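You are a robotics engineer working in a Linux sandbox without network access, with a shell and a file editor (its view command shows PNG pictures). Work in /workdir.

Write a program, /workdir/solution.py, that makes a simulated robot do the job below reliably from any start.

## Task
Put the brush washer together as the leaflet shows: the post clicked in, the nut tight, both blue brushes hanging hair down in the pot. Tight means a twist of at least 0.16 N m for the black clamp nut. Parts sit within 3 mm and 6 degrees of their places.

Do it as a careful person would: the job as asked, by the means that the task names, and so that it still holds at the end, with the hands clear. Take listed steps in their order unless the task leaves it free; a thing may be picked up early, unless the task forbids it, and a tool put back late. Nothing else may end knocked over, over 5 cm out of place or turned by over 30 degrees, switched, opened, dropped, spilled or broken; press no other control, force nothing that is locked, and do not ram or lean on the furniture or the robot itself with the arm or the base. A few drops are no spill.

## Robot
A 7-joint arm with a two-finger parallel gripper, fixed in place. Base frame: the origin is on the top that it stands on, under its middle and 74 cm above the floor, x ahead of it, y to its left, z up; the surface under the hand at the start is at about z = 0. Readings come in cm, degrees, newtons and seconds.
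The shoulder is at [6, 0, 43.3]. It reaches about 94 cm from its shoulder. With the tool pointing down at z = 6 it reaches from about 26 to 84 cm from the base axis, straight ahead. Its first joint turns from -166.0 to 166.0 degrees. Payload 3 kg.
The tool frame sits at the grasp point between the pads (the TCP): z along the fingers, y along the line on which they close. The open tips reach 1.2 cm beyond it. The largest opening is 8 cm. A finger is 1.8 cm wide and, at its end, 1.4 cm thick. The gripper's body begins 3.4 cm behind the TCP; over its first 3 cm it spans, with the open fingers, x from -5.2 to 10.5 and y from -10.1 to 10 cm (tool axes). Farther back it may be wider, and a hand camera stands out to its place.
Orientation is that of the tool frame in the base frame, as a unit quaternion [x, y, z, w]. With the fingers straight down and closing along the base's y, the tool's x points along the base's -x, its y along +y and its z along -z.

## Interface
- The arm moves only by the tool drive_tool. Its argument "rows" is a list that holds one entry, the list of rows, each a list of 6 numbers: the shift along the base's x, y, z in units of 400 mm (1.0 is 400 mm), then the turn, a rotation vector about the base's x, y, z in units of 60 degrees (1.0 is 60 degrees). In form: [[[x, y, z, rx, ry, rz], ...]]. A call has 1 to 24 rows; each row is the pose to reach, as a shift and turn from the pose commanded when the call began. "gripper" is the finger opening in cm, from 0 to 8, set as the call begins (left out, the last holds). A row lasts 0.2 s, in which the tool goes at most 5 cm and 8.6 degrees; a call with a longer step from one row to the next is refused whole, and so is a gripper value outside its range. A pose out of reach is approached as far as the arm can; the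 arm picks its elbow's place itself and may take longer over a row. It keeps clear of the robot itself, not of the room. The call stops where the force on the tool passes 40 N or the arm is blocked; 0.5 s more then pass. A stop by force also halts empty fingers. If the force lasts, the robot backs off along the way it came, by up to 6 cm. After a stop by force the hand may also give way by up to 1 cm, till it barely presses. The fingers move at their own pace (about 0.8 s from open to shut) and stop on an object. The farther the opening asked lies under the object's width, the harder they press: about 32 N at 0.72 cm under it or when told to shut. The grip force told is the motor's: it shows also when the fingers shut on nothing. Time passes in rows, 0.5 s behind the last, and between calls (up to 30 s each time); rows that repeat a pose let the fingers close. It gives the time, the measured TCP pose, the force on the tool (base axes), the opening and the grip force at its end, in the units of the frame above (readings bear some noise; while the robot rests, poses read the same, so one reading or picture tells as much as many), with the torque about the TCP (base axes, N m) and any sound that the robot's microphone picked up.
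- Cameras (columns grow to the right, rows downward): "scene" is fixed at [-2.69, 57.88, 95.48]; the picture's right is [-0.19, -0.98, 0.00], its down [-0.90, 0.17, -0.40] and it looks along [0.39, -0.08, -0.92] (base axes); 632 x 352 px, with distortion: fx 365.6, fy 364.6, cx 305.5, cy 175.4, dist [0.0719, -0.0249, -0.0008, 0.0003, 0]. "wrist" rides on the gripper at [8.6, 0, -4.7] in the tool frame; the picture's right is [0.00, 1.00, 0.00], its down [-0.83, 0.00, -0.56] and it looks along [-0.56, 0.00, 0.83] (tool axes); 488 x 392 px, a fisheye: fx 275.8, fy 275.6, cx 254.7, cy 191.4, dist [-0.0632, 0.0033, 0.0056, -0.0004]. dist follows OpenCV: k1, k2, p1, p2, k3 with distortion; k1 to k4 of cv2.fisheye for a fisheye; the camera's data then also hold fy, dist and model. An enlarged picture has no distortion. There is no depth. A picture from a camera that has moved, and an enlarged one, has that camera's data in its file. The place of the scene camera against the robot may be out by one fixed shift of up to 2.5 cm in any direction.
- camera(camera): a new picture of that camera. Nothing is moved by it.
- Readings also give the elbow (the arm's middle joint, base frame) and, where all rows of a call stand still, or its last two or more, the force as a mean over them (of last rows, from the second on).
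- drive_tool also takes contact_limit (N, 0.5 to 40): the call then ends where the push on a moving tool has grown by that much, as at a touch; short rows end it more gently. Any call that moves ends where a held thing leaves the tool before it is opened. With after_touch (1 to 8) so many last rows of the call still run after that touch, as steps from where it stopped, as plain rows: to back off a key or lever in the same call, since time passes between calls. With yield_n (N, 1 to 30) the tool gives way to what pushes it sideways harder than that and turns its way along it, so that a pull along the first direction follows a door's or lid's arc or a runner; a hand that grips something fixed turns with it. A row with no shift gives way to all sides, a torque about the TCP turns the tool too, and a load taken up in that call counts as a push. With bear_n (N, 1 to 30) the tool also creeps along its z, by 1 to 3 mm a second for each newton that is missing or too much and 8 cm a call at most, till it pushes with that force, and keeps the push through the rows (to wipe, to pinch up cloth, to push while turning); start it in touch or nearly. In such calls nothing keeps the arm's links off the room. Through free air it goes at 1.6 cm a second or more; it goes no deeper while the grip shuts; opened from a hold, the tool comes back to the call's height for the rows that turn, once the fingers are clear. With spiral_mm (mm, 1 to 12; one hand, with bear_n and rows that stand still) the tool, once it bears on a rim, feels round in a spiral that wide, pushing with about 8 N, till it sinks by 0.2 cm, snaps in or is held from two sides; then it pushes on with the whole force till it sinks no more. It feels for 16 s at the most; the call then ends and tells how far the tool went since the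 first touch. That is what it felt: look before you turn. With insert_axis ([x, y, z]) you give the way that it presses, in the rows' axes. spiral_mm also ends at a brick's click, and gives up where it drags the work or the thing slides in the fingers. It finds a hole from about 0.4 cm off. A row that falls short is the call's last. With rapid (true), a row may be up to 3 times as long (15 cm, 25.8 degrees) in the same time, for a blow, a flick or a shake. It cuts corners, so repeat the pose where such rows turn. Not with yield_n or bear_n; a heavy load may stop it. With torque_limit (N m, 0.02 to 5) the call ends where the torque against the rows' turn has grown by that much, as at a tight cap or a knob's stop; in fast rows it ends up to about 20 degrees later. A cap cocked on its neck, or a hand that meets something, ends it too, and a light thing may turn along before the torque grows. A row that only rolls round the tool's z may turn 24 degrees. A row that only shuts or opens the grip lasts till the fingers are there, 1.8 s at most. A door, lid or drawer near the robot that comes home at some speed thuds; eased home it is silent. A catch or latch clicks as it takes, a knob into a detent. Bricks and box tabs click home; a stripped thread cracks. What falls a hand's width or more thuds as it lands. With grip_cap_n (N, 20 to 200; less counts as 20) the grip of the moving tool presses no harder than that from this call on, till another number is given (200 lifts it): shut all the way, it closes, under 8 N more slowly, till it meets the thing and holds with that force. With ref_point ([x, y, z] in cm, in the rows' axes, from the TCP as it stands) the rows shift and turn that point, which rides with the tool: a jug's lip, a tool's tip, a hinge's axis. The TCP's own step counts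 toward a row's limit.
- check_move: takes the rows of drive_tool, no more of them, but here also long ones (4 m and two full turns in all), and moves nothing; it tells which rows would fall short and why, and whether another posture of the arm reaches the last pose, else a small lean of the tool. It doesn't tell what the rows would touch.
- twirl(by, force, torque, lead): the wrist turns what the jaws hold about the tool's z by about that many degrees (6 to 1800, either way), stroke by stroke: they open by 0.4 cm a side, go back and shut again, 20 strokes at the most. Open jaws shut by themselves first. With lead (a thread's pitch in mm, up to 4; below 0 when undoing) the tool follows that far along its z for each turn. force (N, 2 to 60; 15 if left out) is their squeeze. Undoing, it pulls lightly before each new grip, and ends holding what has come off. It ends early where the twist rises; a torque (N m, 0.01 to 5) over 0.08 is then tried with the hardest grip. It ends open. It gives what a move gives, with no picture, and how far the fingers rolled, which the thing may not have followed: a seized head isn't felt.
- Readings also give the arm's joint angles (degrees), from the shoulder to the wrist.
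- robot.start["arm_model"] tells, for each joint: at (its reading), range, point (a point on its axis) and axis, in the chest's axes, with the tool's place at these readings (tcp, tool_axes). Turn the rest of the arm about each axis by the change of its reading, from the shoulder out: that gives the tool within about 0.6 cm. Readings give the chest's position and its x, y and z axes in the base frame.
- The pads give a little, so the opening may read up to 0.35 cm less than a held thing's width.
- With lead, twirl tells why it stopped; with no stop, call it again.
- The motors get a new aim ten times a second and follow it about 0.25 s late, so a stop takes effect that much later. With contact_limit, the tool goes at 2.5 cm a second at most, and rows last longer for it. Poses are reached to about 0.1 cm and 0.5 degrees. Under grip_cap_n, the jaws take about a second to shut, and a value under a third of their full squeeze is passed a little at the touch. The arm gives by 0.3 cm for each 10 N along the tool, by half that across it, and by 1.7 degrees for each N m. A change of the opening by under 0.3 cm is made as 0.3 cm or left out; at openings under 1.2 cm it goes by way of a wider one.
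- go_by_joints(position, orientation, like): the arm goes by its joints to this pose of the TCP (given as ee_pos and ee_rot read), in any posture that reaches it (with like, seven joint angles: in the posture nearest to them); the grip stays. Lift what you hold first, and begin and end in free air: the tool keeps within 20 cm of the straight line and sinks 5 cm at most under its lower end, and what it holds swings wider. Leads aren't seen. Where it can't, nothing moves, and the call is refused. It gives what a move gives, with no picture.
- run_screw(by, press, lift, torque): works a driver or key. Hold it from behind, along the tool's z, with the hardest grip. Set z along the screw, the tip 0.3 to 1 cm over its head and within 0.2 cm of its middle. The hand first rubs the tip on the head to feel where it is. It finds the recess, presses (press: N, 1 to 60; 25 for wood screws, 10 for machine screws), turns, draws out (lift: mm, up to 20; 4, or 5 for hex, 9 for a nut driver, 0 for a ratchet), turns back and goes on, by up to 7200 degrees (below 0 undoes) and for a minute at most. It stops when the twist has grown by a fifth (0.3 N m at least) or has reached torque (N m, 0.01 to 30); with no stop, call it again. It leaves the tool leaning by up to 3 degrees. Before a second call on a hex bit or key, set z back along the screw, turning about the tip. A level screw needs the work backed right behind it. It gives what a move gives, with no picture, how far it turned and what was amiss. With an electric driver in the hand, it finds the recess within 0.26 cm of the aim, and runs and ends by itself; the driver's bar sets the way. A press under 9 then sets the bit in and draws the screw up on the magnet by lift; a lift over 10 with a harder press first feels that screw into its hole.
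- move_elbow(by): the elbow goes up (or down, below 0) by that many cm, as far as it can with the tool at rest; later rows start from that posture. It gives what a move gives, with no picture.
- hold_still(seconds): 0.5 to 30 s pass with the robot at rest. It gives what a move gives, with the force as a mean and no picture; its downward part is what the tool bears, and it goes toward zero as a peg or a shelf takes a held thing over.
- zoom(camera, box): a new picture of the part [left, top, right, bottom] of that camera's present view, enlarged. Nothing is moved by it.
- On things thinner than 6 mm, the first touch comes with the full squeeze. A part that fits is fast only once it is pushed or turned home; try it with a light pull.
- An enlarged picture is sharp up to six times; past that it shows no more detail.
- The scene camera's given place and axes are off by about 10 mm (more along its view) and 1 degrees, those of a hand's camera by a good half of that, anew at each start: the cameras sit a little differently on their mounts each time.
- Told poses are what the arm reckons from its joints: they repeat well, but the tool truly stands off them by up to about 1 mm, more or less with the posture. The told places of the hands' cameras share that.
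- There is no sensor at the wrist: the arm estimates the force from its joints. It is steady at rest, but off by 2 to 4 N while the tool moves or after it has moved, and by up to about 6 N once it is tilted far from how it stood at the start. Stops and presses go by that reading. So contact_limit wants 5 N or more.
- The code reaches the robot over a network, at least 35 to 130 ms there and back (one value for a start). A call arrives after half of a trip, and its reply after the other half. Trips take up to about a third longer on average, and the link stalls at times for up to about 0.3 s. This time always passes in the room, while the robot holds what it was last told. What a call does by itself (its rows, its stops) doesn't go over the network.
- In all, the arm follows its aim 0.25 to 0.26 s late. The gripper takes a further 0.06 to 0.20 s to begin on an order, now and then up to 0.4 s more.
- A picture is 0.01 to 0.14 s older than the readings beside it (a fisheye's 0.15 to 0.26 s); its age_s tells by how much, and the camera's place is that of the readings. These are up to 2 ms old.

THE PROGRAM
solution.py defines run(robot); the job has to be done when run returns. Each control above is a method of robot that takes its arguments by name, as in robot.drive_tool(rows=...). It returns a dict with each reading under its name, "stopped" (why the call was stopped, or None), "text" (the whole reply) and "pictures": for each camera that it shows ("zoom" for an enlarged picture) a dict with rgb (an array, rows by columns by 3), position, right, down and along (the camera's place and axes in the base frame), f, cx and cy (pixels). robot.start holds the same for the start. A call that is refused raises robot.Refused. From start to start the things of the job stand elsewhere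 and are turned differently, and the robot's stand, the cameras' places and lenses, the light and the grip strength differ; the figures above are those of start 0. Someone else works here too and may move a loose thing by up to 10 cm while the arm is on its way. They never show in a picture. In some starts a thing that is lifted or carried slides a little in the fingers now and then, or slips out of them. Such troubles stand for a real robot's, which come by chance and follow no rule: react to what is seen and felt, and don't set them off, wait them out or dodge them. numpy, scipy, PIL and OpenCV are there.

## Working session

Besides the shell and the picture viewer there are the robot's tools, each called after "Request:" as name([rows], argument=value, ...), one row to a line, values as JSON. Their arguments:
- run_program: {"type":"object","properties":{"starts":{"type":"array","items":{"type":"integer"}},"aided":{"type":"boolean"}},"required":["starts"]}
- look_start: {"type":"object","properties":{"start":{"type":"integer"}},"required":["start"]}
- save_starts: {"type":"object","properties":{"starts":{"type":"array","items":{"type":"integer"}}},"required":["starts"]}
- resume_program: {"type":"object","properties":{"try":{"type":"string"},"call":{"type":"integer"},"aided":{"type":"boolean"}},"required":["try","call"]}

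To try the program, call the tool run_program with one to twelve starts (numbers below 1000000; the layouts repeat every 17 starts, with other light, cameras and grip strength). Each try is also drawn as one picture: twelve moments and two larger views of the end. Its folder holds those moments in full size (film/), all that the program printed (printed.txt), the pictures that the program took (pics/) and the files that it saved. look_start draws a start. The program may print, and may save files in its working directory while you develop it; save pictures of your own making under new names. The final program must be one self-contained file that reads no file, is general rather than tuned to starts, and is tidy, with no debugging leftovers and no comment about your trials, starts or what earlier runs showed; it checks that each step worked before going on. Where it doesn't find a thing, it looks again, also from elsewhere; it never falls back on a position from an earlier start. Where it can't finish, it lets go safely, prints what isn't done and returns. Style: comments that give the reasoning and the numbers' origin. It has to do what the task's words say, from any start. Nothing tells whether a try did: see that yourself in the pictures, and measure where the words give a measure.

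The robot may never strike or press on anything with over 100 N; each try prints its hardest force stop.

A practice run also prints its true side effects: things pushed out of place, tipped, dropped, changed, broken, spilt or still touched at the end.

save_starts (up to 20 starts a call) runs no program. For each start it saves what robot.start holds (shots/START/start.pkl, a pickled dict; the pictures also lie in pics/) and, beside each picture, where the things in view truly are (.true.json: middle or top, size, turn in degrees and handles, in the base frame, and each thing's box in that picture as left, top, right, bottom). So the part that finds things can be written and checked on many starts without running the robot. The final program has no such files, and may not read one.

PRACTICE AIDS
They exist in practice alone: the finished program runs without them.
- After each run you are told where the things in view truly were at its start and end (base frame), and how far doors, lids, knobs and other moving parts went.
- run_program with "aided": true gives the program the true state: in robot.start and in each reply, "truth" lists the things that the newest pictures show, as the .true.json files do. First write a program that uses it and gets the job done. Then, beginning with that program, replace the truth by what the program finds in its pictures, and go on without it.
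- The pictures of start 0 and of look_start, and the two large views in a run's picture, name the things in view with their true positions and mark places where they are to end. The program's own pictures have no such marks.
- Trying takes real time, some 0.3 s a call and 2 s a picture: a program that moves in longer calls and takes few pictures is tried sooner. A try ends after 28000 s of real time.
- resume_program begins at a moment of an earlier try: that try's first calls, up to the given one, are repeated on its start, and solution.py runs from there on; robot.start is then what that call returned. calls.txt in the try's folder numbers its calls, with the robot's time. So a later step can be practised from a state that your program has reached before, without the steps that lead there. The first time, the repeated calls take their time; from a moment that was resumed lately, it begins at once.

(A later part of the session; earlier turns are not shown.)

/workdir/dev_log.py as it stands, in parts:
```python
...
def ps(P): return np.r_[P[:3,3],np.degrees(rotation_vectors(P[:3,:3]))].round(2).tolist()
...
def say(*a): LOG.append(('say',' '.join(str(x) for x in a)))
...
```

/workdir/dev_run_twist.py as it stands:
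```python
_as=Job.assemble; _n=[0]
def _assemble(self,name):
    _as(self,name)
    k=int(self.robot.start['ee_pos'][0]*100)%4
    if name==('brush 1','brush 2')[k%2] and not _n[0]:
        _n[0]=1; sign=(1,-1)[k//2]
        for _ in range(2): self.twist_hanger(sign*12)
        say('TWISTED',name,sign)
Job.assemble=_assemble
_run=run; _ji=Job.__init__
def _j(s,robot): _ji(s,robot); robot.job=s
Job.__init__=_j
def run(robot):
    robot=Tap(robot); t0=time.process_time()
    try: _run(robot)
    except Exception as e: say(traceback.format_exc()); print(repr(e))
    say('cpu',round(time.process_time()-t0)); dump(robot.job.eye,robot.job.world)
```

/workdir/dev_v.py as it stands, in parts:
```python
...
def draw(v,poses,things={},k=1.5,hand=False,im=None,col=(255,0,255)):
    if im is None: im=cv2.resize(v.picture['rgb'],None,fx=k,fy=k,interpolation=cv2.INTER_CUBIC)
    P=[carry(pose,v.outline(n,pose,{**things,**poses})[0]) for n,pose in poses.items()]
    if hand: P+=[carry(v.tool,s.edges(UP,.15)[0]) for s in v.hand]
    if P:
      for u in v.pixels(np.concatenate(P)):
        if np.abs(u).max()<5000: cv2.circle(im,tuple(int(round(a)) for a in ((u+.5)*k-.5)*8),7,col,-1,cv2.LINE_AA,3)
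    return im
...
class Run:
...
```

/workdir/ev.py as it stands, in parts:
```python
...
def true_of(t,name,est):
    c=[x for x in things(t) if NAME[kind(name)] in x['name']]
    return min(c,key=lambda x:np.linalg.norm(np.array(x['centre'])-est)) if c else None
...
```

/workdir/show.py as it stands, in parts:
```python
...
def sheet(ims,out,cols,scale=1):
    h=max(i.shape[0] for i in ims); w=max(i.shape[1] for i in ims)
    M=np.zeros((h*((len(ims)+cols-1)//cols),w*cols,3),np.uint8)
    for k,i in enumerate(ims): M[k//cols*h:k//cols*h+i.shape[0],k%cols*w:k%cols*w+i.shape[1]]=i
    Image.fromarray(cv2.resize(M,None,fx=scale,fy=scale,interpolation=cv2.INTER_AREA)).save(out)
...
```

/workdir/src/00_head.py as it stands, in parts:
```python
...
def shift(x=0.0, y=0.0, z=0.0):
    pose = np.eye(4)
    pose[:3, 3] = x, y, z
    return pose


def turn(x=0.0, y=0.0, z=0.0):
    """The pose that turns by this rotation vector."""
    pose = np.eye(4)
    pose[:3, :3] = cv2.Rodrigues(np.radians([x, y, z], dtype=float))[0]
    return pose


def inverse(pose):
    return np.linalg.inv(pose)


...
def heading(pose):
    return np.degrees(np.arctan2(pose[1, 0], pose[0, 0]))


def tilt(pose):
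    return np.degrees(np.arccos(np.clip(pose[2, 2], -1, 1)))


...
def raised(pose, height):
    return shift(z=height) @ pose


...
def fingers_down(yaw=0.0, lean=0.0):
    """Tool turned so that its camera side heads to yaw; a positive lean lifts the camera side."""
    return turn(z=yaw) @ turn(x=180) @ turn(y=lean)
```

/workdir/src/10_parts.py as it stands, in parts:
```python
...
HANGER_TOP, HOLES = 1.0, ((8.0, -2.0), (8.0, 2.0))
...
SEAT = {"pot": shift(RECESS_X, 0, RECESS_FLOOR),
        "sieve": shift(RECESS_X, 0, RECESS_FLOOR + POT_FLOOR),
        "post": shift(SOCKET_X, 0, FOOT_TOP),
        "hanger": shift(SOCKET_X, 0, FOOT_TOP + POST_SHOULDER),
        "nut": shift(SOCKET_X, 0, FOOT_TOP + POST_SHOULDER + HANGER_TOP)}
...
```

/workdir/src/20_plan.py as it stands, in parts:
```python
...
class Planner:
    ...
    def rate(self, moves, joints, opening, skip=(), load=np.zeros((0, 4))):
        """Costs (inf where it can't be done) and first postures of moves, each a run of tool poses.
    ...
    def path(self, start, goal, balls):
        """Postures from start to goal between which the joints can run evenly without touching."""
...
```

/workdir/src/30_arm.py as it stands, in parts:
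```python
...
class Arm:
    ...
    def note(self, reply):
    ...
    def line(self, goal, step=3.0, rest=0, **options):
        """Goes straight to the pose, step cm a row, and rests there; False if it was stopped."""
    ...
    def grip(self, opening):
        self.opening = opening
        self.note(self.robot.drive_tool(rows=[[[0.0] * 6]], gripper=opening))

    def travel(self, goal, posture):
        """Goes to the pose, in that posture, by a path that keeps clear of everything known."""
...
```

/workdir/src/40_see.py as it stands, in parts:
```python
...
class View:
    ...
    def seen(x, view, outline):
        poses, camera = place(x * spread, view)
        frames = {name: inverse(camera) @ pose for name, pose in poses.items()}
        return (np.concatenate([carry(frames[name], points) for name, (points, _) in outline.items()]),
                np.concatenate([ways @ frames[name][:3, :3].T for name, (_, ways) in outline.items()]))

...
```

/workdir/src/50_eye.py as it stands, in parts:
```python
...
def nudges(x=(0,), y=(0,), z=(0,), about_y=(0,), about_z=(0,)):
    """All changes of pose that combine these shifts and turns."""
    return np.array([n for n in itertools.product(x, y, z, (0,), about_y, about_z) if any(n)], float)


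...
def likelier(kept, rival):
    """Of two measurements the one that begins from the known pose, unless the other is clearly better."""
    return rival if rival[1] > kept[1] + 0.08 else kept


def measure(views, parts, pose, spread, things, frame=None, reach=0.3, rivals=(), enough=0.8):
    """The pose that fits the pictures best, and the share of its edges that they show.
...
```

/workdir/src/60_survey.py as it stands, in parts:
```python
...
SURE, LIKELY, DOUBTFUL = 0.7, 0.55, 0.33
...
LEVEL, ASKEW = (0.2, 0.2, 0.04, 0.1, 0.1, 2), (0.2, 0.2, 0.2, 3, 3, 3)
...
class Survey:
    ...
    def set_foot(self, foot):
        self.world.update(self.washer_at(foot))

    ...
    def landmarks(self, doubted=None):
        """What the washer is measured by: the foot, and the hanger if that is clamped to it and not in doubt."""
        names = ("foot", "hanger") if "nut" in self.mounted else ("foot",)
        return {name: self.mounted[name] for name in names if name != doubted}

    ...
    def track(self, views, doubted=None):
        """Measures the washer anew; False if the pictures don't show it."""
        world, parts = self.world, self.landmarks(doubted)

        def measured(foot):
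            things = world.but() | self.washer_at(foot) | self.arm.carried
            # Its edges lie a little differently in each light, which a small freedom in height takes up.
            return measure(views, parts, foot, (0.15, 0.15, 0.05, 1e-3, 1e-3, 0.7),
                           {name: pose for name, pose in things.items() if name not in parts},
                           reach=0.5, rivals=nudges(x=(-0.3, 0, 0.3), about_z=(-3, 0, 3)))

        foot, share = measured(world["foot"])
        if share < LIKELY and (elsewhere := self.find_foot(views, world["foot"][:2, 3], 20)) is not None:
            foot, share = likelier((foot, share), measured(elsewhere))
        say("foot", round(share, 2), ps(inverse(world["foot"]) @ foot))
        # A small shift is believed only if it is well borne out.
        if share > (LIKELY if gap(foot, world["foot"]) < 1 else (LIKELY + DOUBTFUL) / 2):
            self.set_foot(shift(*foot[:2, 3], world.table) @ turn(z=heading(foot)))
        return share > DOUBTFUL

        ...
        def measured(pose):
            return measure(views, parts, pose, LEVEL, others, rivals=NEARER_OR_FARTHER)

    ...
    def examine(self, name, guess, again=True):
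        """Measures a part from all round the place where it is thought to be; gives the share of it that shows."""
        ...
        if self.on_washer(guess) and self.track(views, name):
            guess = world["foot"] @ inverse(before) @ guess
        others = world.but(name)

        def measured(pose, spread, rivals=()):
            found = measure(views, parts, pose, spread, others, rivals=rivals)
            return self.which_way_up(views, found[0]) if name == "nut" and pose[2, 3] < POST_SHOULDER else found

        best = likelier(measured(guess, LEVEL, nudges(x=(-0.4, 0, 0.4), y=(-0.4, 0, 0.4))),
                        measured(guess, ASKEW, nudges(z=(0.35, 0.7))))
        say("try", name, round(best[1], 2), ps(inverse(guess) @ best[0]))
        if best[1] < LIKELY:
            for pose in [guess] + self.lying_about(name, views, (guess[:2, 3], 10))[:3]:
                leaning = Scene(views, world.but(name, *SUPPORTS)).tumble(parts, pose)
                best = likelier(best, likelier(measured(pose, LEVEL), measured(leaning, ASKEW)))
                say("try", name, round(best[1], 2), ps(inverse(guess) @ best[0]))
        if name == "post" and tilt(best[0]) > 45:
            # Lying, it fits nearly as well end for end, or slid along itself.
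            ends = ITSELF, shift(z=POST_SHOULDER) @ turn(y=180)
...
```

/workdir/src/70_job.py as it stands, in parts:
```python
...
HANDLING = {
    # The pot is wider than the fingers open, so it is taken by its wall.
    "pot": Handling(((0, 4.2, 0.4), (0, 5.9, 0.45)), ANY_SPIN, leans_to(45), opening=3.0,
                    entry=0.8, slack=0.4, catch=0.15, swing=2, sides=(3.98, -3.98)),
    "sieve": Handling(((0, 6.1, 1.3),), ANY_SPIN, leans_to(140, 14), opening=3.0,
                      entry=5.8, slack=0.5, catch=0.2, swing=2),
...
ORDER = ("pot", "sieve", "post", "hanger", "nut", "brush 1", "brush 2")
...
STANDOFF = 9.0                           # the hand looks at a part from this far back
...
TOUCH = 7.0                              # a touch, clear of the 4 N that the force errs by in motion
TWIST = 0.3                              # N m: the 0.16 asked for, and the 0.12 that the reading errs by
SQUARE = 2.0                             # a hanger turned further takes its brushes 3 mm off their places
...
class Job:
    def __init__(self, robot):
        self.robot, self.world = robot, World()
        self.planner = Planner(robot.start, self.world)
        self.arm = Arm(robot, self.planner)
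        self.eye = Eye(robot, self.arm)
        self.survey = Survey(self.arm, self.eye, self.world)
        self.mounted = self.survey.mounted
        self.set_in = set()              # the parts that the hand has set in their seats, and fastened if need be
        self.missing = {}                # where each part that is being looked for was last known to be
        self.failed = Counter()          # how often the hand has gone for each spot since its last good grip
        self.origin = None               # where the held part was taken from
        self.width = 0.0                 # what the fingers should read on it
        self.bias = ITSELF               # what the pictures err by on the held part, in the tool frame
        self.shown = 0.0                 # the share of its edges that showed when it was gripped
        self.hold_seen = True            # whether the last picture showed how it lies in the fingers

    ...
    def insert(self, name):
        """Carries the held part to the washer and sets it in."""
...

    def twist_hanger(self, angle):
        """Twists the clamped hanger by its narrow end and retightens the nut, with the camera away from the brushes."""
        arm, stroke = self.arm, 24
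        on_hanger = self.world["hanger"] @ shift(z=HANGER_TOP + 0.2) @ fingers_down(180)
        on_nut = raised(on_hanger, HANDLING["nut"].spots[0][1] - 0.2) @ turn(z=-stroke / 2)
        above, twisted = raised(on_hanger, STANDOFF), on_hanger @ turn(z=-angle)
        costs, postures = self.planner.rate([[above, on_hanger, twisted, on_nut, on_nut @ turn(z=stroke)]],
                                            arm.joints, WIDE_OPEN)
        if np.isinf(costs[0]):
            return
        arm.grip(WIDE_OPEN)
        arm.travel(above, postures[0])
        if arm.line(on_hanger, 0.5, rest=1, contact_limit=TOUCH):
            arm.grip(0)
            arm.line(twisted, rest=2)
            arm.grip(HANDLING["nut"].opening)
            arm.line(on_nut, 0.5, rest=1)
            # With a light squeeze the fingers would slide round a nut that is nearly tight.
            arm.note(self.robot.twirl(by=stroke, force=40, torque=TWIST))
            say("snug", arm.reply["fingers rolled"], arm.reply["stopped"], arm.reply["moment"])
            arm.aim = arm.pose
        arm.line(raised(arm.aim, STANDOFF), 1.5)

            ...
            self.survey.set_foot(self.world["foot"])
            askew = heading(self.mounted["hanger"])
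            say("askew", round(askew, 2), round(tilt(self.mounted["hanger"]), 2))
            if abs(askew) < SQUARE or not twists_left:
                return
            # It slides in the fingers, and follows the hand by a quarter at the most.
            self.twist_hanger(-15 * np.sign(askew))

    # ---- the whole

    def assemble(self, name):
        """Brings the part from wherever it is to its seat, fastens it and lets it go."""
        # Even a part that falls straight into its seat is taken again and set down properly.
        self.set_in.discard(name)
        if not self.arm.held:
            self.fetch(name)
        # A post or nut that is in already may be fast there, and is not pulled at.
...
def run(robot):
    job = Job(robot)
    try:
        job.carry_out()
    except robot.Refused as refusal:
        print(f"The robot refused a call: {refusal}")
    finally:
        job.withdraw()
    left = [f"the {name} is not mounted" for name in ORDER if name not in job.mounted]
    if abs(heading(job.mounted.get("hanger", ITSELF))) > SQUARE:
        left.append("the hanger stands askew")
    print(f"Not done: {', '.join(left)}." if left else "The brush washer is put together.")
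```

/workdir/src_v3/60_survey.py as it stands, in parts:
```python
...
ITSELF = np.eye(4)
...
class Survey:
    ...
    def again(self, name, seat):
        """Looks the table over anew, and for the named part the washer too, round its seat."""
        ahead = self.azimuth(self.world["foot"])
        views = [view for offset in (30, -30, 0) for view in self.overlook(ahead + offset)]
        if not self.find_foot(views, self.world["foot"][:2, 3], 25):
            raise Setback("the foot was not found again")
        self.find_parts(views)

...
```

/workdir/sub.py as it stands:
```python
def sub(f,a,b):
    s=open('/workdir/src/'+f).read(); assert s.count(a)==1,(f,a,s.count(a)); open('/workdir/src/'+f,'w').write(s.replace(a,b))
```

```bash
cd /workdir && cat src/45_find.py src/50_eye.py; cat > t1.py <<'E'
import sys; sys.path.insert(0,'.')
from ev import *
R=Run('045_start611'); T=dict(R.truth)
x=true_of(T[375],'foot',0); print(x)
ims=[]
for vid in (125,127,134,138):
  for e in R.log:
    if e[0]=='measure' and vid in e[1] and 'foot' in e[2]:
        _,ids,parts,pose,spread,things,frame,reach,o=e
        F=shift(*x['centre'][:2],R.table)@turn(z=x['yaw'])
        views=[R.V[i] for i in ids]
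        p,s=measure(views,parts,F,spread,things,reach=.5)
        print(ids,'start',ps(inverse(F)@pose),'got',ps(inverse(F)@o[0]),round(o[1],2),'| from truth',ps(inverse(F)@p),round(s,2))
  v=R.V[vid]; k=640/v.size[0]
  im=draw(v,{n:o[0]@at for n,at in parts.items()},things,k); im=draw(v,{n:F@at for n,at in parts.items()},things,k,im=im,col=(255,255,0)); ims.append(im)
sheet(ims,'tmp/a.png',2)
E
python t1.py
```

```text
# ---------------------------------------------------------------- finding things

class Looks:
    """What a thing shows to an eye, in its own frame: edges, and spots of known colour."""

    def __init__(self, parts, eye, seen=None):
        """parts gives the poses of the thing's parts by name; seen tells which points nothing else hides."""
        def shown(points):
            hidden = [solid.hides(carry(inverse(pose), points), carry(inverse(pose), eye))
                      for name, pose in parts.items() for solid in bodies(name)]
            return ~np.any(hidden + [np.zeros(len(points), bool) if seen is None else ~seen(points)], 0)

        points, ways, self.spots = [], [], []
        for name, pose in parts.items():
            for solid in SOLIDS[kind(name)]:
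                edge, way = solid.edges(carry(inverse(pose), eye), 0.4)
                keep = shown(carry(pose, edge))
                points.append(carry(pose, edge[keep]))
                ways.append(way[keep] @ pose[:3, :3].T)
                if solid.colour and keep.any():
                    inward = edge[keep] + 0.4 * (edge[keep].mean(0) - edge[keep])
                    self.spots += [(solid.colour, spot) for spot in carry(pose, evenly(inward, 8))]
        self.points, self.ways = evenly(np.concatenate(points), 120), evenly(np.concatenate(ways), 120)


def pick_out(image, pixels):
    """The image's values at the pixels, and zero outside it."""
    flat = pixels.reshape(-1, 2).astype(np.float32)
    values = [cv2.remap(image, chunk[None], None, cv2.INTER_NEAREST)[0]
              for chunk in np.array_split(flat, len(flat) // 30000 + 1)]
    return np.concatenate(values).reshape(*pixels.shape[:-1], *image.shape[2:])


class Scene:
    """Wide pictures, less what the hand and the screens hide in them.

    If an earlier scene is given, only what is new since then counts."""

    def __init__(self, views, screens, earlier=None):
        self.screens, self.earlier = screens, earlier
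        self.views = [(view, view.open_to(screens)) for view in views if view.fisheye]

    @cached_property
    def bustle(self):
        """For each picture a map, 0 to 1, of how busy it is with edges."""
        return [cv2.GaussianBlur(mask * np.linalg.norm(view.edge_map(0.8), axis=2), (0, 0), 2.5)
                for view, mask in self.views]

    def shade(self, points, maps, unseen=0.0):
        """For each point the mean of the maps, over the pictures that show it."""
        seen, total = np.zeros((2, *points.shape[:-1]))
        for (view, mask), values in zip(self.views, maps):
            pixels = view.pixels(points)
            seen += pick_out(mask, pixels)
            total += pick_out(mask * values, pixels)
        return np.where(seen > 0, total / np.maximum(seen, 1), unseen)

    def novelty(self, points):
        """How much busier it is at the points than it was: about 0.4 on a thing that has come to lie there."""
        return self.shade(points, self.bustle) - self.earlier.shade(points, self.earlier.bustle, 1.0)

    def likeness(self, looks, poses, grain, most=120):
        """For each pose, up to 1, how well the pictures show the thing there, give or take grain cm."""
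        points, ways = (evenly(each, most).astype(np.float32) for each in (looks.points, looks.ways))
        spots = [looks.spots[i] for i in evenly(np.arange(len(looks.spots)), most // 2)]
        edge, edge_seen, paint, paint_seen = np.zeros((4, len(poses)))
        for view, mask in self.views:
            frames = (inverse(view.camera) @ poses).astype(np.float32)
            turns, origins = frames[:, :3, :3].swapaxes(1, 2), frames[:, None, :3, 3]
            pixels, normals = view.across(points @ turns + origins, ways @ turns)
            blur = 0.4 * grain * view.picture["f"] / np.median(np.linalg.norm(origins, axis=2))
            doubled, seen = pick_out(view.edge_map(max(blur, 0.8)), pixels), pick_out(mask, pixels)
            x, y = np.moveaxis(normals, -1, 0)
            edge += (seen * (doubled[..., 0] * (x * x - y * y) + doubled[..., 1] * 2 * x * y).clip(-0.3, 1)).mean(1)
            edge_seen += seen.mean(1)
            for colour, spot in spots:
                pixel = view.project(spot @ turns + origins[:, 0])
                seen = pick_out(mask, pixel) / len(spots)
                paint += seen * pick_out(view.colours[colour], pixel)
                paint_seen += seen
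        # What only a part of one picture bears out counts for less than what several agree on.
        scores = edge.clip(0) / (edge_seen + 0.3) * (paint / (paint_seen + 0.1) if spots else 1)
        if self.earlier:
            points = evenly(points, most // 3) @ poses[:, :3, :3].swapaxes(1, 2) + poses[:, None, :3, 3]
            scores *= np.clip(self.novelty(points).clip(0).mean(1) / 0.3, 0, 1)
        return scores

    def polish(self, looks, poses, grain, spread, axes=np.eye(3)):
        """The likeliest pose, and its likeness, in an ever finer random search round the given ones.

        spread tells how far to search along and about each of the axes."""
        random = np.random.default_rng(0)
        for scale in (1, 0.4, 0.16):
            poses = np.resize(poses[:100], (1500, 4, 4))
            moves = random.normal(size=(1500, 6)) * spread * scale
            moves[:100] = 0
            poses[:, :3, 3] += moves[:, :3] @ axes.T
            poses[:, :3, :3] = Rotation.from_rotvec(moves[:, 3:] @ axes.T, degrees=True).as_matrix() @ poses[:, :3, :3]
            scores = self.likeness(looks, poses, grain * np.sqrt(scale))
            poses = poses[np.argsort(-scores)]
        return poses[0], scores.max()

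    def search(self, parts, resting, world, middle, reach, grain=0.5):
        """The likeliest pose, and its likeness, of a thing on the table within reach of a middle.

        resting is its pose on a table at height 0, but for where it stands and how it is turned."""
        looks = Looks(parts, carry(inverse(resting), 60 * UP))
        spins = not set(parts) <= set(ROUND) or abs(resting[2, 2]) < 0.99
        # Only where the pictures show the colour of its first spot can that spot be.
        colour, anchor = looks.spots[0]
        anchor = carry(resting, anchor)
        steps = np.arange(-reach, reach + grain, grain)
        places = np.stack(np.meshgrid(middle[0] + steps, middle[1] + steps, anchor[2] + world.table), -1).reshape(-1, 3)
        places = places[self.shade(places, [view.colours[colour] for view, _ in self.views]) > 0.3]
        places = places[world.distance(places, {"table", "unknown"} | (set(world) - set(self.screens))) > 0.4]
        if not len(places):
            return None, 0.0
        radius = np.linalg.norm((carry(resting, looks.points) - anchor)[:, :2], axis=1).mean()
        yaws = np.linspace(0, 360, int(2 * np.pi * radius / grain) if spins else 1, endpoint=False)
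        turned = np.array([turn(z=yaw) @ shift(*-anchor) @ resting for yaw in yaws])
        if self.earlier:
            places = places[np.argsort(-self.novelty(places))[:60000 // len(yaws)]]
        places = evenly(places, 200000 // len(yaws))
        poses = np.repeat(turned, len(places), 0)
        poses[:, :3, 3] += np.tile(places, (len(yaws), 1))
        poses = poses[np.argsort(-self.likeness(looks, poses, grain, 16))[:2500]]
        poses = poses[np.argsort(-self.likeness(looks, poses, grain))]
        return self.polish(looks, poses, grain, np.array([0.6, 0.6, 0, 0, 0, 35 * spins / radius]) * grain)

    def tumble(self, parts, pose):
        """The likeliest pose near a level one, for a thing that may lean on something."""
        looks = Looks(parts, carry(inverse(pose), pose[:3, 3] + 60 * UP))
        for grain in (1.0, 0.5):
            pose, _ = self.polish(looks, [pose], grain, np.array([1, 1, 1, 13, 13, 13]) * grain)
        return pose


def calibrate(views, foot, world):
    """The camera's true place on the hand, and the foot's pose, from pictures of the foot from many sides."""
    corners = np.c_[SOLIDS["foot"][0].corners, np.full(4, FOOT_TOP)]
    # The foot lies flat on the table, at height zero; the camera is off by about 0.5 cm and 0.7 degrees.
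    spread = np.array([2, 2, 0.04, 0.03, 0.03, 4, 0.5, 0.5, 0.5, 0.7, 0.7, 0.7])
    sightings = []
    for view in views:
        pose, score = Scene([view], {}).search({"foot": ITSELF}, ITSELF, world, foot[:2, 3], 12)
        if score > 0.25 and pose[:3, 0] @ foot[:3, 0] > 0.95:
            x, _ = fit([view], lambda x, v: ({"foot": pose @ nudge(x)}, v.camera), [1, 1, 1, 1, 1, 2], 0.6, {})
            sightings.append((view, view.pixels(carry(pose @ nudge(x), corners))))

    def misses(x):
        pose, slip = foot @ nudge(x * spread), nudge((x * spread)[6:])
        return np.concatenate([x] + [(view.project(carry(inverse(view.camera @ slip) @ pose, corners)) - pixels).ravel()
                                     for view, pixels in sightings])

    # The foot tells how the camera is turned.  The finger pads, so much nearer, tell where it sits.
    of_pads = [copy.copy(view) for view in views]
    for view in of_pads:
        view.hand = []

    def place(x, view):
        pads = {f"pad {side}": view.tool @ np.diag([1, side, 1, 1]) @ shift(y=view.width / 2) for side in (1, -1)}
        return pads if view in of_pads else {"foot": foot @ nudge(x)}, view.camera @ slip @ nudge(x[6:])

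    x = least_squares(misses, np.zeros(12), loss="soft_l1").x * spread
    foot, slip = foot @ nudge(x), nudge(x[6:])
    for reach in (0.4, 0.2):
        x, share = fit(views + of_pads, place, spread, reach, {})
        foot, slip = foot @ nudge(x), slip @ nudge(x[6:])
    return views[0].mount @ slip, foot, share

# ---------------------------------------------------------------- the hand camera

def camera_pose(picture):
    pose = shift(*picture["position"])
    pose[:3, :3] = Rotation.from_matrix(np.c_[picture["right"], picture["down"], picture["along"]]).as_matrix()
    return pose


class Eye:
    """Takes pictures with the hand camera and measures things in them."""

    def __init__(self, robot, arm):
        self.robot, self.arm = robot, arm
        self.told = inverse(arm.pose) @ camera_pose(robot.start["pictures"]["wrist"])
        self.mount = self.told.copy()    # shared by all views, so that calibrating it corrects them all

    def look(self):
        # A picture is older than the readings, so the arm has to stand for a moment.
        self.arm.note(self.robot.hold_still(seconds=0.5))
        picture = self.robot.camera(camera="wrist")["pictures"]["wrist"]
        # The camera's axes are told with more digits than the tool's.
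        tool = camera_pose(picture) @ inverse(self.told)
        tool[:3, 3] = self.arm.pose[:3, 3]
        return View(picture, tool, self.mount, self.arm.width)

    def closer(self, view, parts, pose, things):
        """The view and, if the parts are small in it, an enlargement of them."""
        poses = {name: pose @ at for name, at in parts.items()}
        pixels = np.concatenate([view.pixels(carry(at, view.outline(name, at, {**things, **poses})[0]))
                                 for name, at in poses.items()])
        if len(pixels) < 10:
            return [view]
        # Past six times an enlargement shows no more detail.
        half = max(np.ptp(pixels, axis=0).max() / 2 + 10, view.size[0] / 12)
        if half > 0.42 * view.size[1]:
            return [view]
        middle = np.clip((pixels.min(0) + pixels.max(0)) / 2, half, view.size - half)
        corners = np.r_[middle - half, middle + half].astype(int).tolist()
        picture = self.robot.zoom(camera="wrist", box=corners)["pictures"]["zoom"]
        return [view, View(picture, view.tool, self.mount, self.arm.width)]

    def would_see(self, tool, parts, things):
        """How many cm of the parts' edges a picture from that tool pose would show."""
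        view = View(self.robot.start["pictures"]["wrist"], tool, self.mount, self.arm.width)
        things = {**things, **parts, **self.arm.holding(tool)}
        return sum(len(view.outline(name, pose, things, 0.5)[0]) / 2 for name, pose in parts.items())

    def facing(self, point, yaw, lean, distance, off=15.0):
        """The tool pose from which the point is that far away, off degrees from the fingers' direction."""
        sight = distance * np.array([-np.sin(np.radians(off)), 0, np.cos(np.radians(off))])
        return shift(*point) @ fingers_down(yaw, lean) @ shift(*-(self.mount[:3, 3] + sight))


def nudges(x=(0,), y=(0,), z=(0,), about_y=(0,), about_z=(0,)):
    """All changes of pose that combine these shifts and turns."""
    return np.array([n for n in itertools.product(x, y, z, (0,), about_y, about_z) if any(n)], float)


def likeliest(measurements):
    return max(measurements, key=lambda measurement: measurement[1])


def likelier(kept, rival):
    """Of two measurements the one that begins from the known pose, unless the other is clearly better."""
    return rival if rival[1] > kept[1] + 0.08 else kept


def measure(views, parts, pose, spread, things, frame=None, reach=0.3, rivals=(), enough=0.8):
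    """The pose that fits the pictures best, and the share of its edges that they show.

    The spread is along and about the axes of the frame; if none is given, x points level away from
    the last camera and z up.  An edge easily locks on to its neighbour, so a fit whose share is
    not enough is begun anew from each of the rival nudges."""
    if frame is None:
        x, y, _ = (pose - views[-1].camera)[:3, 3]
        frame = shift(*pose[:3, 3]) @ turn(z=np.degrees(np.arctan2(y, x)))

    def fitted(start):
        def moved(x):
            return frame @ nudge(start + x) @ inverse(frame) @ pose

        x, share = fit(views, lambda x, view: ({name: moved(x) @ at for name, at in parts.items()}, view.camera),
                       spread, reach, things)
        return moved(x), share

    kept = fitted(np.zeros(6))
    if kept[1] > enough or not len(rivals):
        return kept
    return likelier(kept, likeliest(map(fitted, rivals)))


NEARER_OR_FARTHER = nudges(x=(-0.6, -0.4, -0.2, 0.2, 0.4, 0.6))

{'name': 'brush washer foot', 'centre': [55.5, 22.2, 0.9], 'size': [15.6, 10.4, 1.8], 'yaw': 97.0, 'tilt': 0, 'foot_top_z': [0.0, 1.8]}
[124, 125] start [-0.141 -0.1    0.     0.     0.    -0.218] got [-0.093 -0.266  0.057  0.     0.    -0.356] 0.85 | from truth [-0.077 -0.234  0.066  0.     0.    -0.221] 0.85
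[126, 127] start [-0.093 -0.266  0.     0.     0.    -0.356] got [-0.215 -0.543  0.077 -0.     0.    -1.088] 0.66 | from truth [-0.041 -0.244  0.062  0.    -0.    -0.341] 0.46
[133, 134] start [-0.215 -0.543  0.     0.     0.    -1.088] got [-0.487 -0.386  0.102 -0.    -0.    -3.347] 0.42 | from truth [-0.054 -0.018  0.136 -0.    -0.    -0.049] 0.86
[137, 138] start [-0.215 -0.543  0.     0.     0.    -1.088] got [-0.228 -0.322 -0.044  0.    -0.    -1.132] 0.3 | from truth [-0.003 -0.08   0.102  0.    -0.    -0.19 ] 0.89
```

```bash
cd /workdir && cat > t1.py <<'E'
import sys; sys.path.insert(0,'.')
from ev import *
import time
R=Run('045_start611'); T=dict(R.truth)
x=true_of(T[375],'foot',0)
F=shift(*x['centre'][:2],R.table)@turn(z=x['yaw'])
for vid in (134,138):
  for e in R.log:
    if e[0]=='search' and vid-1 in e[1]: print('search',e[1],list(e[2]),ps(inverse(F)@e[-1][0]) if e[-1][0] is not None else None,e[-1][1])
    if e[0]=='measure' and vid in e[1] and 'foot' in e[2]:
        _,ids,parts,pose,spread,things,frame,reach,o=e
        views=[R.V[i] for i in ids]
        for riv in (nudges(x=(-.3,0,.3),about_z=(-3,0,3)),nudges(x=(-.5,0,.5),y=(-.5,0,.5)),nudges(x=(-.4,0,.4),y=(-.4,0,.4),about_z=(-3,0,3))):
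            t=time.process_time(); p,s=measure(views,parts,pose,spread,things,reach=.5,rivals=riv)
            print(ids,len(riv),ps(inverse(F)@p),round(s,2),'%.1fs'%(time.process_time()-t))
E
python t1.py
```

```text
[133, 134] 8 [-0.487 -0.386  0.102 -0.    -0.    -3.347] 0.42 0.6s
[133, 134] 8 [-0.016 -0.012  0.132 -0.    -0.    -0.401] 0.84 0.6s
[133, 134] 26 [-0.075  0.004  0.124 -0.    -0.    -0.482] 0.82 1.7s
search [133] ['foot', 'pot', 'sieve', 'post', 'hanger', 'nut'] [ -8.344   4.056  -0.      0.      0.    124.733] 0.2705453587999111
[137, 138] 8 [-0.228 -0.322 -0.044  0.    -0.    -1.132] 0.3 0.6s
[137, 138] 8 [-0.012 -0.08   0.098  0.    -0.    -0.241] 0.89 0.5s
[137, 138] 26 [-0.006 -0.08   0.102 -0.    -0.    -0.152] 0.92 1.7s
search [137] ['foot', 'pot', 'sieve', 'post', 'hanger', 'nut'] None 0.0
```

```bash
cd /workdir && cat > t2.py <<'E'
import sys; sys.path.insert(0,'.')
from ev import *
from multiprocessing import Pool
SETS=[nudges(x=(-.3,0,.3),about_z=(-3,0,3)),nudges(x=(-.3,0,.3),y=(-.4,0,.4),about_z=(-3,0,3)),np.r_[nudges(x=(-.3,0,.3),about_z=(-3,0,3)),nudges(x=(-.5,0,.5),y=(-.5,.5))]]
def one(r):
    R=Run(r.split('/')[-1]); T=dict(R.truth); out=[]; n=0; t=None
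    for e in R.log:
        if e[0]=='call': n=e[1]; t=T.get(n,t) if T.get(n) and true_of(T[n],'foot',0) else t
        if e[0]=='measure' and 'foot' in e[2] and len(e[1])<=2 and t and e[8][1]<.85:
            _,ids,parts,pose,spread,things,frame,reach,o=e
            x=true_of(t,'foot',0); yaw=x['yaw']+180*(np.cos(np.radians(x['yaw']-heading(pose)))<0); F=shift(*x['centre'][:2],R.table)@turn(z=yaw)
            views=[R.V[i] for i in ids]; row=[np.linalg.norm((inverse(F)@pose)[:2,3]),np.linalg.norm((views[0].camera-F)[:3,3])]
            for riv in SETS:
                p,s=measure(views,parts,pose,spread,things,reach=.5,rivals=riv); row+=[np.linalg.norm((inverse(F)@p)[:2,3]),s]
            out.append((r[-12:],ids[0],row))
    return out
rs=sorted(glob.glob('runs/032*')+glob.glob('runs/044*')+glob.glob('runs/045*')+glob.glob('runs/027*'))
with Pool(2) as p: res=sum(p.map(one,rs,1),[])
A=np.array([r[2] for r in res]); print(len(A))
for j in range(3):
    e,s=A[:,2+2*j],A[:,3+2*j]; print(j,'believed',(s>.55).sum(),'bad believed',((s>.55)&(e>.3)).sum(),'rms',np.sqrt((e[s>.55]**2).mean()).round(3))
for r in res:
    a=np.array(r[2])
    if np.ptp(a[2::2])>.08 or a[2]>.3: print(r[0],r[1],a.round(2))
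E
time python t2.py
```

```text
271
0 believed 264 bad believed 3 rms 0.122
1 believed 270 bad believed 4 rms 0.122
2 believed 270 bad believed 3 rms 0.12
027_start210 139 [ 0.25 19.62  0.13  0.78  0.03  0.8   0.13  0.78]
044_start606 101 [ 0.29 27.01  0.31  0.8   0.31  0.8   0.31  0.8 ]
044_start606 104 [ 0.31 25.3   0.31  0.79  0.31  0.79  0.31  0.79]
045_start611 126 [ 0.28 34.68  0.58  0.66  0.58  0.66  0.58  0.66]
045_start611 133 [ 0.58 19.94  0.62  0.42  0.35  0.84  0.02  0.84]
045_start611 137 [ 0.58 20.28  0.39  0.3   0.08  0.92  0.08  0.89]
045_start611 140 [ 0.58 19.88  0.64  0.46  0.04  0.78  0.02  0.82]
045_start611 140 [ 9.59 19.88  9.6   0.3   9.7   0.38  9.65  0.39]
045_start611 144 [ 0.58 20.32  0.41  0.28  0.06  0.91  0.06  0.87]
045_start611 147 [ 0.58 19.89  0.62  0.47  0.05  0.81  0.03  0.82]
045_start611 151 [ 0.58 20.25  0.44  0.3   0.08  0.9   0.08  0.88]
real	3m55.819s
user	7m24.857s
sys	0m3.097s
```

```bash
cd /workdir && cat > t3.py <<'E'
import sys; sys.path.insert(0,'.')
from ev import *
from multiprocessing import Pool
def one(r):
    R=Run(r.split('/')[-1]); T=dict(R.truth); out=[]; n=0; t=None; seen=set()
    for e in R.log:
        if e[0]=='call': n=e[1]; t=T.get(n,t) if T.get(n) and true_of(T[n],'hanger',0) else t
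        if e[0]=='measure' and list(e[2])==['hanger'] and len(e[1])>=4 and 'nut' in e[5] and e[5]['nut'][2,3]>11 and e[1][0] not in seen:
            _,ids,parts,pose,spread,things,frame,reach,o=e; seen.add(ids[0])
            x=true_of(t,'hanger',0); F=things['foot']; guess=F@SEAT['hanger']
            views=[R.V[i] for i in ids]; row=[(x['yaw']-heading(F)+90)%180-90,x['tilt']]
            for riv in (nudges(x=(-.4,0,.4),y=(-.4,0,.4)),nudges(about_z=(-4,-2,2,4))):
                p,s=measure(views,parts,guess,LEVEL,things,rivals=riv); row+=[heading(inverse(F)@p),s]
            out.append((r[-12:],ids[0],np.round(row,2)))
    return out
rs=sorted(glob.glob('runs/044*')+glob.glob('runs/045*'))
with Pool(2) as p: res=sum(p.map(one,rs,1),[])
for r in res: print(*r)
E
time python t3.py
```

```text
044_start600 163 [-1.75  0.   -1.19  0.84 -1.19  0.84]
044_start600 180 [-1.69  0.   -1.11  0.81 -1.11  0.81]
044_start600 210 [-3.01  0.   -1.64  0.52 -2.57  0.79]
044_start600 216 [-2.86  0.   -1.27  0.53 -2.64  0.89]
044_start600 222 [-2.89  0.   -1.41  0.55 -2.38  0.85]
044_start600 228 [-2.04  0.   -1.7   0.62 -2.21  0.87]
044_start600 234 [-2.19  0.   -1.24  0.71 -1.62  0.79]
044_start606 113 [-0.83  0.   -0.79  0.76 -0.79  0.76]
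044_start606 139 [-3.24  0.   -1.12  0.41 -2.65  0.76]
044_start606 145 [-3.08  0.   -1.07  0.42 -2.51  0.73]
044_start606 151 [-3.1   0.   -1.1   0.42 -2.45  0.73]
044_start606 157 [-1.97  0.   -1.27  0.48 -2.18  0.7 ]
044_start606 163 [-1.99  0.   -1.6   0.56 -2.04  0.7 ]
044_start606 194 [-1.57  0.   -1.11  0.61 -1.57  0.71]
044_start608 129 [-0.87  0.   -0.39  0.83 -0.39  0.83]
044_start608 153 [-1.08  0.   -0.58  0.85 -0.58  0.85]
044_start608 183 [ 0.08  0.   -0.21  0.81 -0.21  0.81]
044_start609 133 [-0.6   0.   -1.1   0.82 -1.1   0.82]
044_start609 156 [1.09 0.   0.53 0.79 0.53 0.79]
044_start609 186 [1.12 0.   0.5  0.75 0.5  0.75]
044_start611 112 [-0.56  0.   -0.86  0.81 -0.86  0.81]
044_start611 151 [-0.33  0.    0.01  0.75  0.01  0.75]
044_start611 181 [-0.22  0.    0.15  0.84  0.15  0.84]
045_start600 106 [-0.72  0.   -1.08  0.88 -1.08  0.88]
045_start600 123 [-0.67  0.   -1.    0.83 -1.    0.83]
045_start600 153 [-3.14  0.   -1.94  0.58 -3.01  0.88]
045_start600 159 [2.34 1.   0.05 0.46 2.13 0.77]
045_start600 165 [-3.2   0.   -2.6   0.66 -3.19  0.87]
045_start600 171 [-3.62  0.   -2.64  0.61 -3.49  0.86]
045_start600 177 [3.37 0.   0.49 0.39 3.48 0.76]
045_start600 230 [3.42 0.   0.39 0.41 3.6  0.86]
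045_start600 236 [-4.61  0.   -0.3   0.39 -4.15  0.72]
045_start600 242 [-1.75  3.   -1.46  0.45 -0.64  0.3 ]
045_start602 142 [-0.86  0.   -0.4   0.89 -0.4   0.89]
045_start602 165 [0.34 0.   0.33 0.88 0.33 0.88]
045_start602 194 [ 0.13  0.   -0.06  0.86 -0.06  0.86]
045_start604 113 [-1.06  0.   -0.85  0.86 -0.85  0.86]
045_start604 130 [-0.87  0.   -0.77  0.84 -0.77  0.84]
045_start604 160 [-3.44  0.   -0.38  0.35 -3.37  0.68]
045_start604 166 [1.57 0.   0.69 0.52 1.79 0.73]
045_start604 172 [2.51 0.   0.52 0.44 2.36 0.71]
045_start604 178 [2.44 0.   0.54 0.41 2.81 0.73]
045_start604 184 [3.52 0.   0.28 0.35 3.08 0.69]
045_start611 112 [-0.78  0.   -0.98  0.83 -0.98  0.83]
045_start611 189 [-0.84  0.   -0.6   0.74 -0.6   0.74]
045_start611 219 [-0.71  0.   -0.51  0.82 -0.51  0.82]
real	0m53.476s
user	1m41.837s
sys	0m1.507s
```

```bash
cd /workdir && cp -r src src_v9_twist && cat > t4.py <<'E'
from sub import sub
sub('60_survey.py','''                           reach=0.5, rivals=nudges(x=(-0.3, 0, 0.3), about_z=(-3, 0, 3)))
''','''                           reach=0.5, rivals=rivals)
''')
sub('60_survey.py','''        world, parts = self.world, self.landmarks(doubted)
''','''        world, parts = self.world, self.landmarks(doubted)
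        rivals = np.r_[nudges(x=(-0.3, 0, 0.3), about_z=(-3, 0, 3)), nudges(x=(-0.5, 0, 0.5), y=(-0.5, 0.5))]
''')
sub('60_survey.py','''        best = likelier(measured(guess, LEVEL, nudges(x=(-0.4, 0, 0.4), y=(-0.4, 0, 0.4))),
                        measured(guess, ASKEW, nudges(z=(0.35, 0.7))))
''','''        level_rivals = np.r_[nudges(x=(-0.4, 0, 0.4), y=(-0.4, 0, 0.4)), nudges(about_z=(-4, -2, 2, 4))]
        best = likelier(measured(guess, LEVEL, level_rivals), measured(guess, ASKEW, nudges(z=(0.35, 0.7))))
''')
s=open('src/70_job.py').read()
a=s.index('    def twist_hanger'); b=s.index('    # ---- the whole')
s=s[:a]+'''    def turn_hanger(self, angle):
        """Slackens the nut, turns the hanger by its narrow end, and tightens the nut again.

        The strokes are short, so that the camera stays clear of the brushes."""
        arm, how, stroke = self.arm, HANDLING["nut"], 24
        on_hanger = self.world["hanger"] @ shift(z=HANGER_TOP + 0.2) @ fingers_down(180)
        slack, tight = (raised(on_hanger, how.spots[0][1] - 0.2) @ turn(z=side * stroke / 2) for side in (-1, 1))
        above = raised(on_hanger, STANDOFF)
        costs, postures = self.planner.rate([[above, tight, slack, on_hanger]], arm.joints, how.opening)
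        if np.isinf(costs[0]):
            return
        arm.grip(how.opening)
        arm.travel(above, postures[0])
        self.flaws.add("the nut is not tight")
        for start, end in ((tight, slack), (on_hanger, on_hanger @ turn(z=-angle))):
            if arm.line(start, 0.5, rest=1, contact_limit=TOUCH):
                arm.grip(0)
                arm.line(end, rest=2)
                say("turned", arm.width, arm.reply["moment"])
                arm.grip(how.opening)
        for _ in range(5):
            arm.line(slack, 0.5, rest=1)
            # With a light squeeze the fingers would slide round a nut that is nearly tight.
            stopped = arm.note(self.robot.twirl(by=stroke, force=40, torque=TWIST))["stopped"]
            say("snug", arm.reply["fingers rolled"], arm.reply["stopped"], arm.reply["moment"])
            arm.aim = arm.pose
            if "twist" in str(stopped):
                self.flaws.remove("the nut is not tight")
                break
            arm.grip(how.opening)
        arm.line(raised(arm.aim, STANDOFF), 1.5)

    def square_hanger(self):
        """Measures the clamped hanger, and turns it back if the play of its square hole has let it go askew."""
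        self.flaws.add("the hanger is not square")
        for turns_left in (3, 2, 1, 0):
            if self.survey.examine("hanger", self.world["foot"] @ SEAT["hanger"]) < LIKELY:
                self.survey.set_foot(self.world["foot"])
                continue
            self.mounted["hanger"] = inverse(self.world["foot"]) @ self.world["hanger"]
            askew = heading(self.mounted["hanger"])
            say("askew", round(askew, 2), round(tilt(self.mounted["hanger"]), 2))
            if abs(askew) < SQUARE and tilt(self.mounted["hanger"]) < SQUARE:
                self.flaws.remove("the hanger is not square")
                return
            if abs(askew) > SQUARE and turns_left:
                self.turn_hanger(-askew)

'''+s[b:]
open('src/70_job.py','w').write(s)
sub('70_job.py','''        self.failed = Counter() ''','''        self.flaws = set()               # what is amiss with the mounted parts, in words
        self.failed = Counter() ''')
sub('70_job.py','''    left = [f"the {name} is not mounted" for name in ORDER if name not in job.mounted]
    if abs(heading(job.mounted.get("hanger", ITSELF))) > SQUARE:
        left.append("the hanger stands askew")
''','''    left = [f"the {name} is not mounted" for name in ORDER if name not in job.mounted] + sorted(job.flaws)
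''')
E
python t4.py && sed -i 's/for _ in range(2): self.twist_hanger(sign\*12)/self.turn_hanger(sign*6)/' dev_run_twist.py && sh mk.sh dev_run_twist.py && cat src/20_plan.py | sed -n 60,184p
```

```text
        for count in range(rounds + 1):
            now, points, axes = self.forward(joints)
            error = np.c_[(poses[:, :3, 3] - now[:, :3, 3]) / arm,
                          rotation_vectors(poses[:, :3, :3] @ now[:, :3, :3].swapaxes(1, 2))]
            if count == rounds:
                return joints, np.linalg.norm(error, axis=1) * arm < 0.1
            columns = np.concatenate([np.cross(axes, now[:, None, :3, 3] - points) / arm, axes], 2)
            jacobian = columns.swapaxes(1, 2)
            drift = -0.3 * ((joints - middle) / half) ** 9
            drift[:, 2] -= 0.05 * joints[:, 2]
            drift *= relax * (count < rounds - 8)
            wanted = error[..., None] - jacobian @ drift[..., None]
            step = drift + (columns @ np.linalg.solve(jacobian @ columns + 1e-3 * np.eye(6), wanted))[..., 0]
            step /= np.maximum(np.abs(step).max(1, keepdims=True) / 0.4, 1)
            joints = np.clip(joints + step, self.low + 0.04, self.high - 0.04)

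    def room(self, poses, balls, skip=()):
        """The least distance between the things and balls that ride on each of the poses."""
        centres = balls[:, :3] @ poses[:, :3, :3].swapaxes(1, 2) + poses[:, None, :3, 3]
        return (self.world.distance(centres, skip) - balls[:, 3]).min(1)

    def arm_room(self, points, axes):
        """The same for elbow, forearm and wrist, whose strut lies to one side of the sixth joint."""
        elbow, wrist, along, side = points[:, 3], points[:, 4], axes[:, 4], axes[:, 5]
        centres = np.stack([elbow, wrist - 30 * along, wrist - 22 * along, wrist - 14 * along + 7 * side,
                            wrist - 7 * along + 8 * side, wrist + 7 * side, wrist], 1)
        return (self.world.distance(centres) - (8, 6.5, 6, 4.5, 4.5, 5.5, 6)).min(1)

    def strain(self, joints):
        """A cost for postures near a joint's end, near the stretched arm or with the elbow swung out."""
        spare = np.degrees(np.minimum(joints - self.low, self.high - joints))
        stretch = np.maximum(60 - np.degrees(joints[:, 3]), 0)       # the arm is straight at 27
        return ((np.maximum(15 - spare, 0) / 7) ** 2).sum(1) + (stretch / 11) ** 2 \
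            + 0.4 * np.abs(joints[:, 2]) + 0.2 * np.abs(joints[:, 4])

    def rate(self, moves, joints, opening, skip=(), load=np.zeros((0, 4))):
        """Costs (inf where it can't be done) and first postures of moves, each a run of tool poses.

        The fingers, and a load, may touch the things named in skip."""
        moves = np.array(moves)
        count, steps = moves.shape[:2]
        flat = moves.reshape(-1, 4, 4)
        room = self.room(flat, HAND_BALLS) - HAND_MARGIN
        fingers = self.room(flat, np.r_[finger_balls(opening), load], skip)
        room = np.minimum(room, np.where(fingers > 0, 1.5 + fingers, -1)).reshape(count, steps).min(1)
        costs, postures = np.full(count, np.inf), np.zeros((count, 7))
        free = np.flatnonzero(room > 0)
        if not len(free):
            return costs, postures

        # Seeds: the wrist straight or rolled to either side, the last joint at either side of its middle.
        seeds = np.array([(0, 0.3, 0, 2.1, roll, 0.6 + 0.3 * abs(roll), last)
                          for roll in (0, 1.3, -1.3) for last in (-2.4, -0.8, 0.8)])
        index = np.repeat(free, len(seeds))
        trial = np.tile(seeds, (len(free), 1))
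        wrist = moves[index, -1, :3, 3] - 20 * moves[index, -1, :3, 2] - self.shoulder
        trial[:, 0] = np.arctan2(wrist[:, 1], wrist[:, 0])
        trial, reached = self.solve(moves[index, steps // 2], trial)
        index, trial = index[reached], trial[reached]
        if not len(index):
            return costs, postures
        first, reached = self.solve(moves[index, 0], trial, 15, 0)
        trial, strain, least = first, 0, room[index]
        for step in range(steps):
            trial, there = self.solve(moves[index, step], trial, 10, 0)
            reached &= there
            strain = np.maximum(strain, self.strain(trial))
            least = np.minimum(least, self.arm_room(*self.forward(trial)[1:]) - ARM_MARGIN)
        cost = strain + 0.5 * np.maximum(3 - least, 0) ** 2 + 0.15 * np.abs(first - joints).sum(1)
        for i in np.flatnonzero(reached & (least > 0)):
            if cost[i] < costs[index[i]]:
                costs[index[i]], postures[index[i]] = cost[i], first[i]
        return costs, postures

    def path(self, start, goal, balls):
        """Postures from start to goal between which the joints can run evenly without touching."""
        def room(joints):
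            poses, points, axes = self.forward(joints)
            return np.minimum(self.room(poses, balls), self.arm_room(points, axes) - 1), poses

        ends = np.array([start, goal])
        end_room, end_poses = room(ends)

        def clear(a, b, margin):
            # The margin wanted on the way narrows to what there is at the two ends.
            joints = np.linspace(a, b, int(np.abs(a - b).max() / 0.03) + 3)
            found, poses = room(joints)
            away = np.linalg.norm(poses[:, None, :3, 3] - end_poses[:, :3, 3], axis=2)
            return (found >= np.minimum(margin, (end_room - 0.2 * np.abs(end_room) - 0.1 + 0.15 * away).min(1))).all()

        # Stations on the way: at several heights over the straight line, and with the hand high and drawn in.
        even, heights = np.linspace(start, goal, 5), (0, 3, 7, 13, 22)
        direct = self.forward(even)[0]
        direct[:, :3, 3] = np.linspace(*end_poses[:, :3, 3], len(even))
        lifts = np.array([raised(pose, height) for pose in direct for height in heights])
        lifted, reached = self.solve(lifts, np.repeat(even, len(heights), 0), 20, 0)
        mix = self.random.random((45, 1))
        loose = start * mix + goal * (1 - mix) + self.random.normal(0, 0.25, (45, 7))
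        loose[:, 1] -= self.random.uniform(0.1, 0.8, 45)
        own = np.repeat(ends, 4, 0)
        own[:, 1] -= np.tile((0.1, 0.2, 0.35, 0.55), 2)
        stations = np.clip(np.r_[lifted[reached], own, loose], self.low + 0.1, self.high - 0.1)
        spare, poses = room(stations)
        nodes = np.r_[ends, stations[(spare > 3) & (poses[:, 2, 3] < CEILING)]]
        lengths = np.linalg.norm((nodes[:, None] - nodes) * (1.5, 1.5, 1, 1, 0.6, 0.6, 0.3), axis=2)
        # A short way for the hand is also a low one, from which a part that slips doesn't fall or roll far.
        halfway = self.forward((nodes[:, None] + nodes).reshape(-1, 7) / 2)[0][:, :3, 3].reshape(*lengths.shape, 3)
        halves = np.linalg.norm(halfway - halfway.diagonal().T, axis=2)
        lengths += 0.1 * (halves + halves.T)
        for margin in (4.0, 2.0):
            queue, done = [(0.0, 0.0, [0])], set()
            while queue:
                _, length, route = heapq.heappop(queue)
                here = route[-1]
                if here in done or (len(route) > 1 and not clear(nodes[route[-2]], nodes[here], margin)):
                    continue
                if here == 1:
                    return nodes[route]
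                done.add(here)
                for other in set(range(len(nodes))) - done:
                    further = length + lengths[here, other] + 0.1
                    heapq.heappush(queue, (further + lengths[other, 1], further, route + [other]))
        raise NoWay("there is no clear way for the arm")
```

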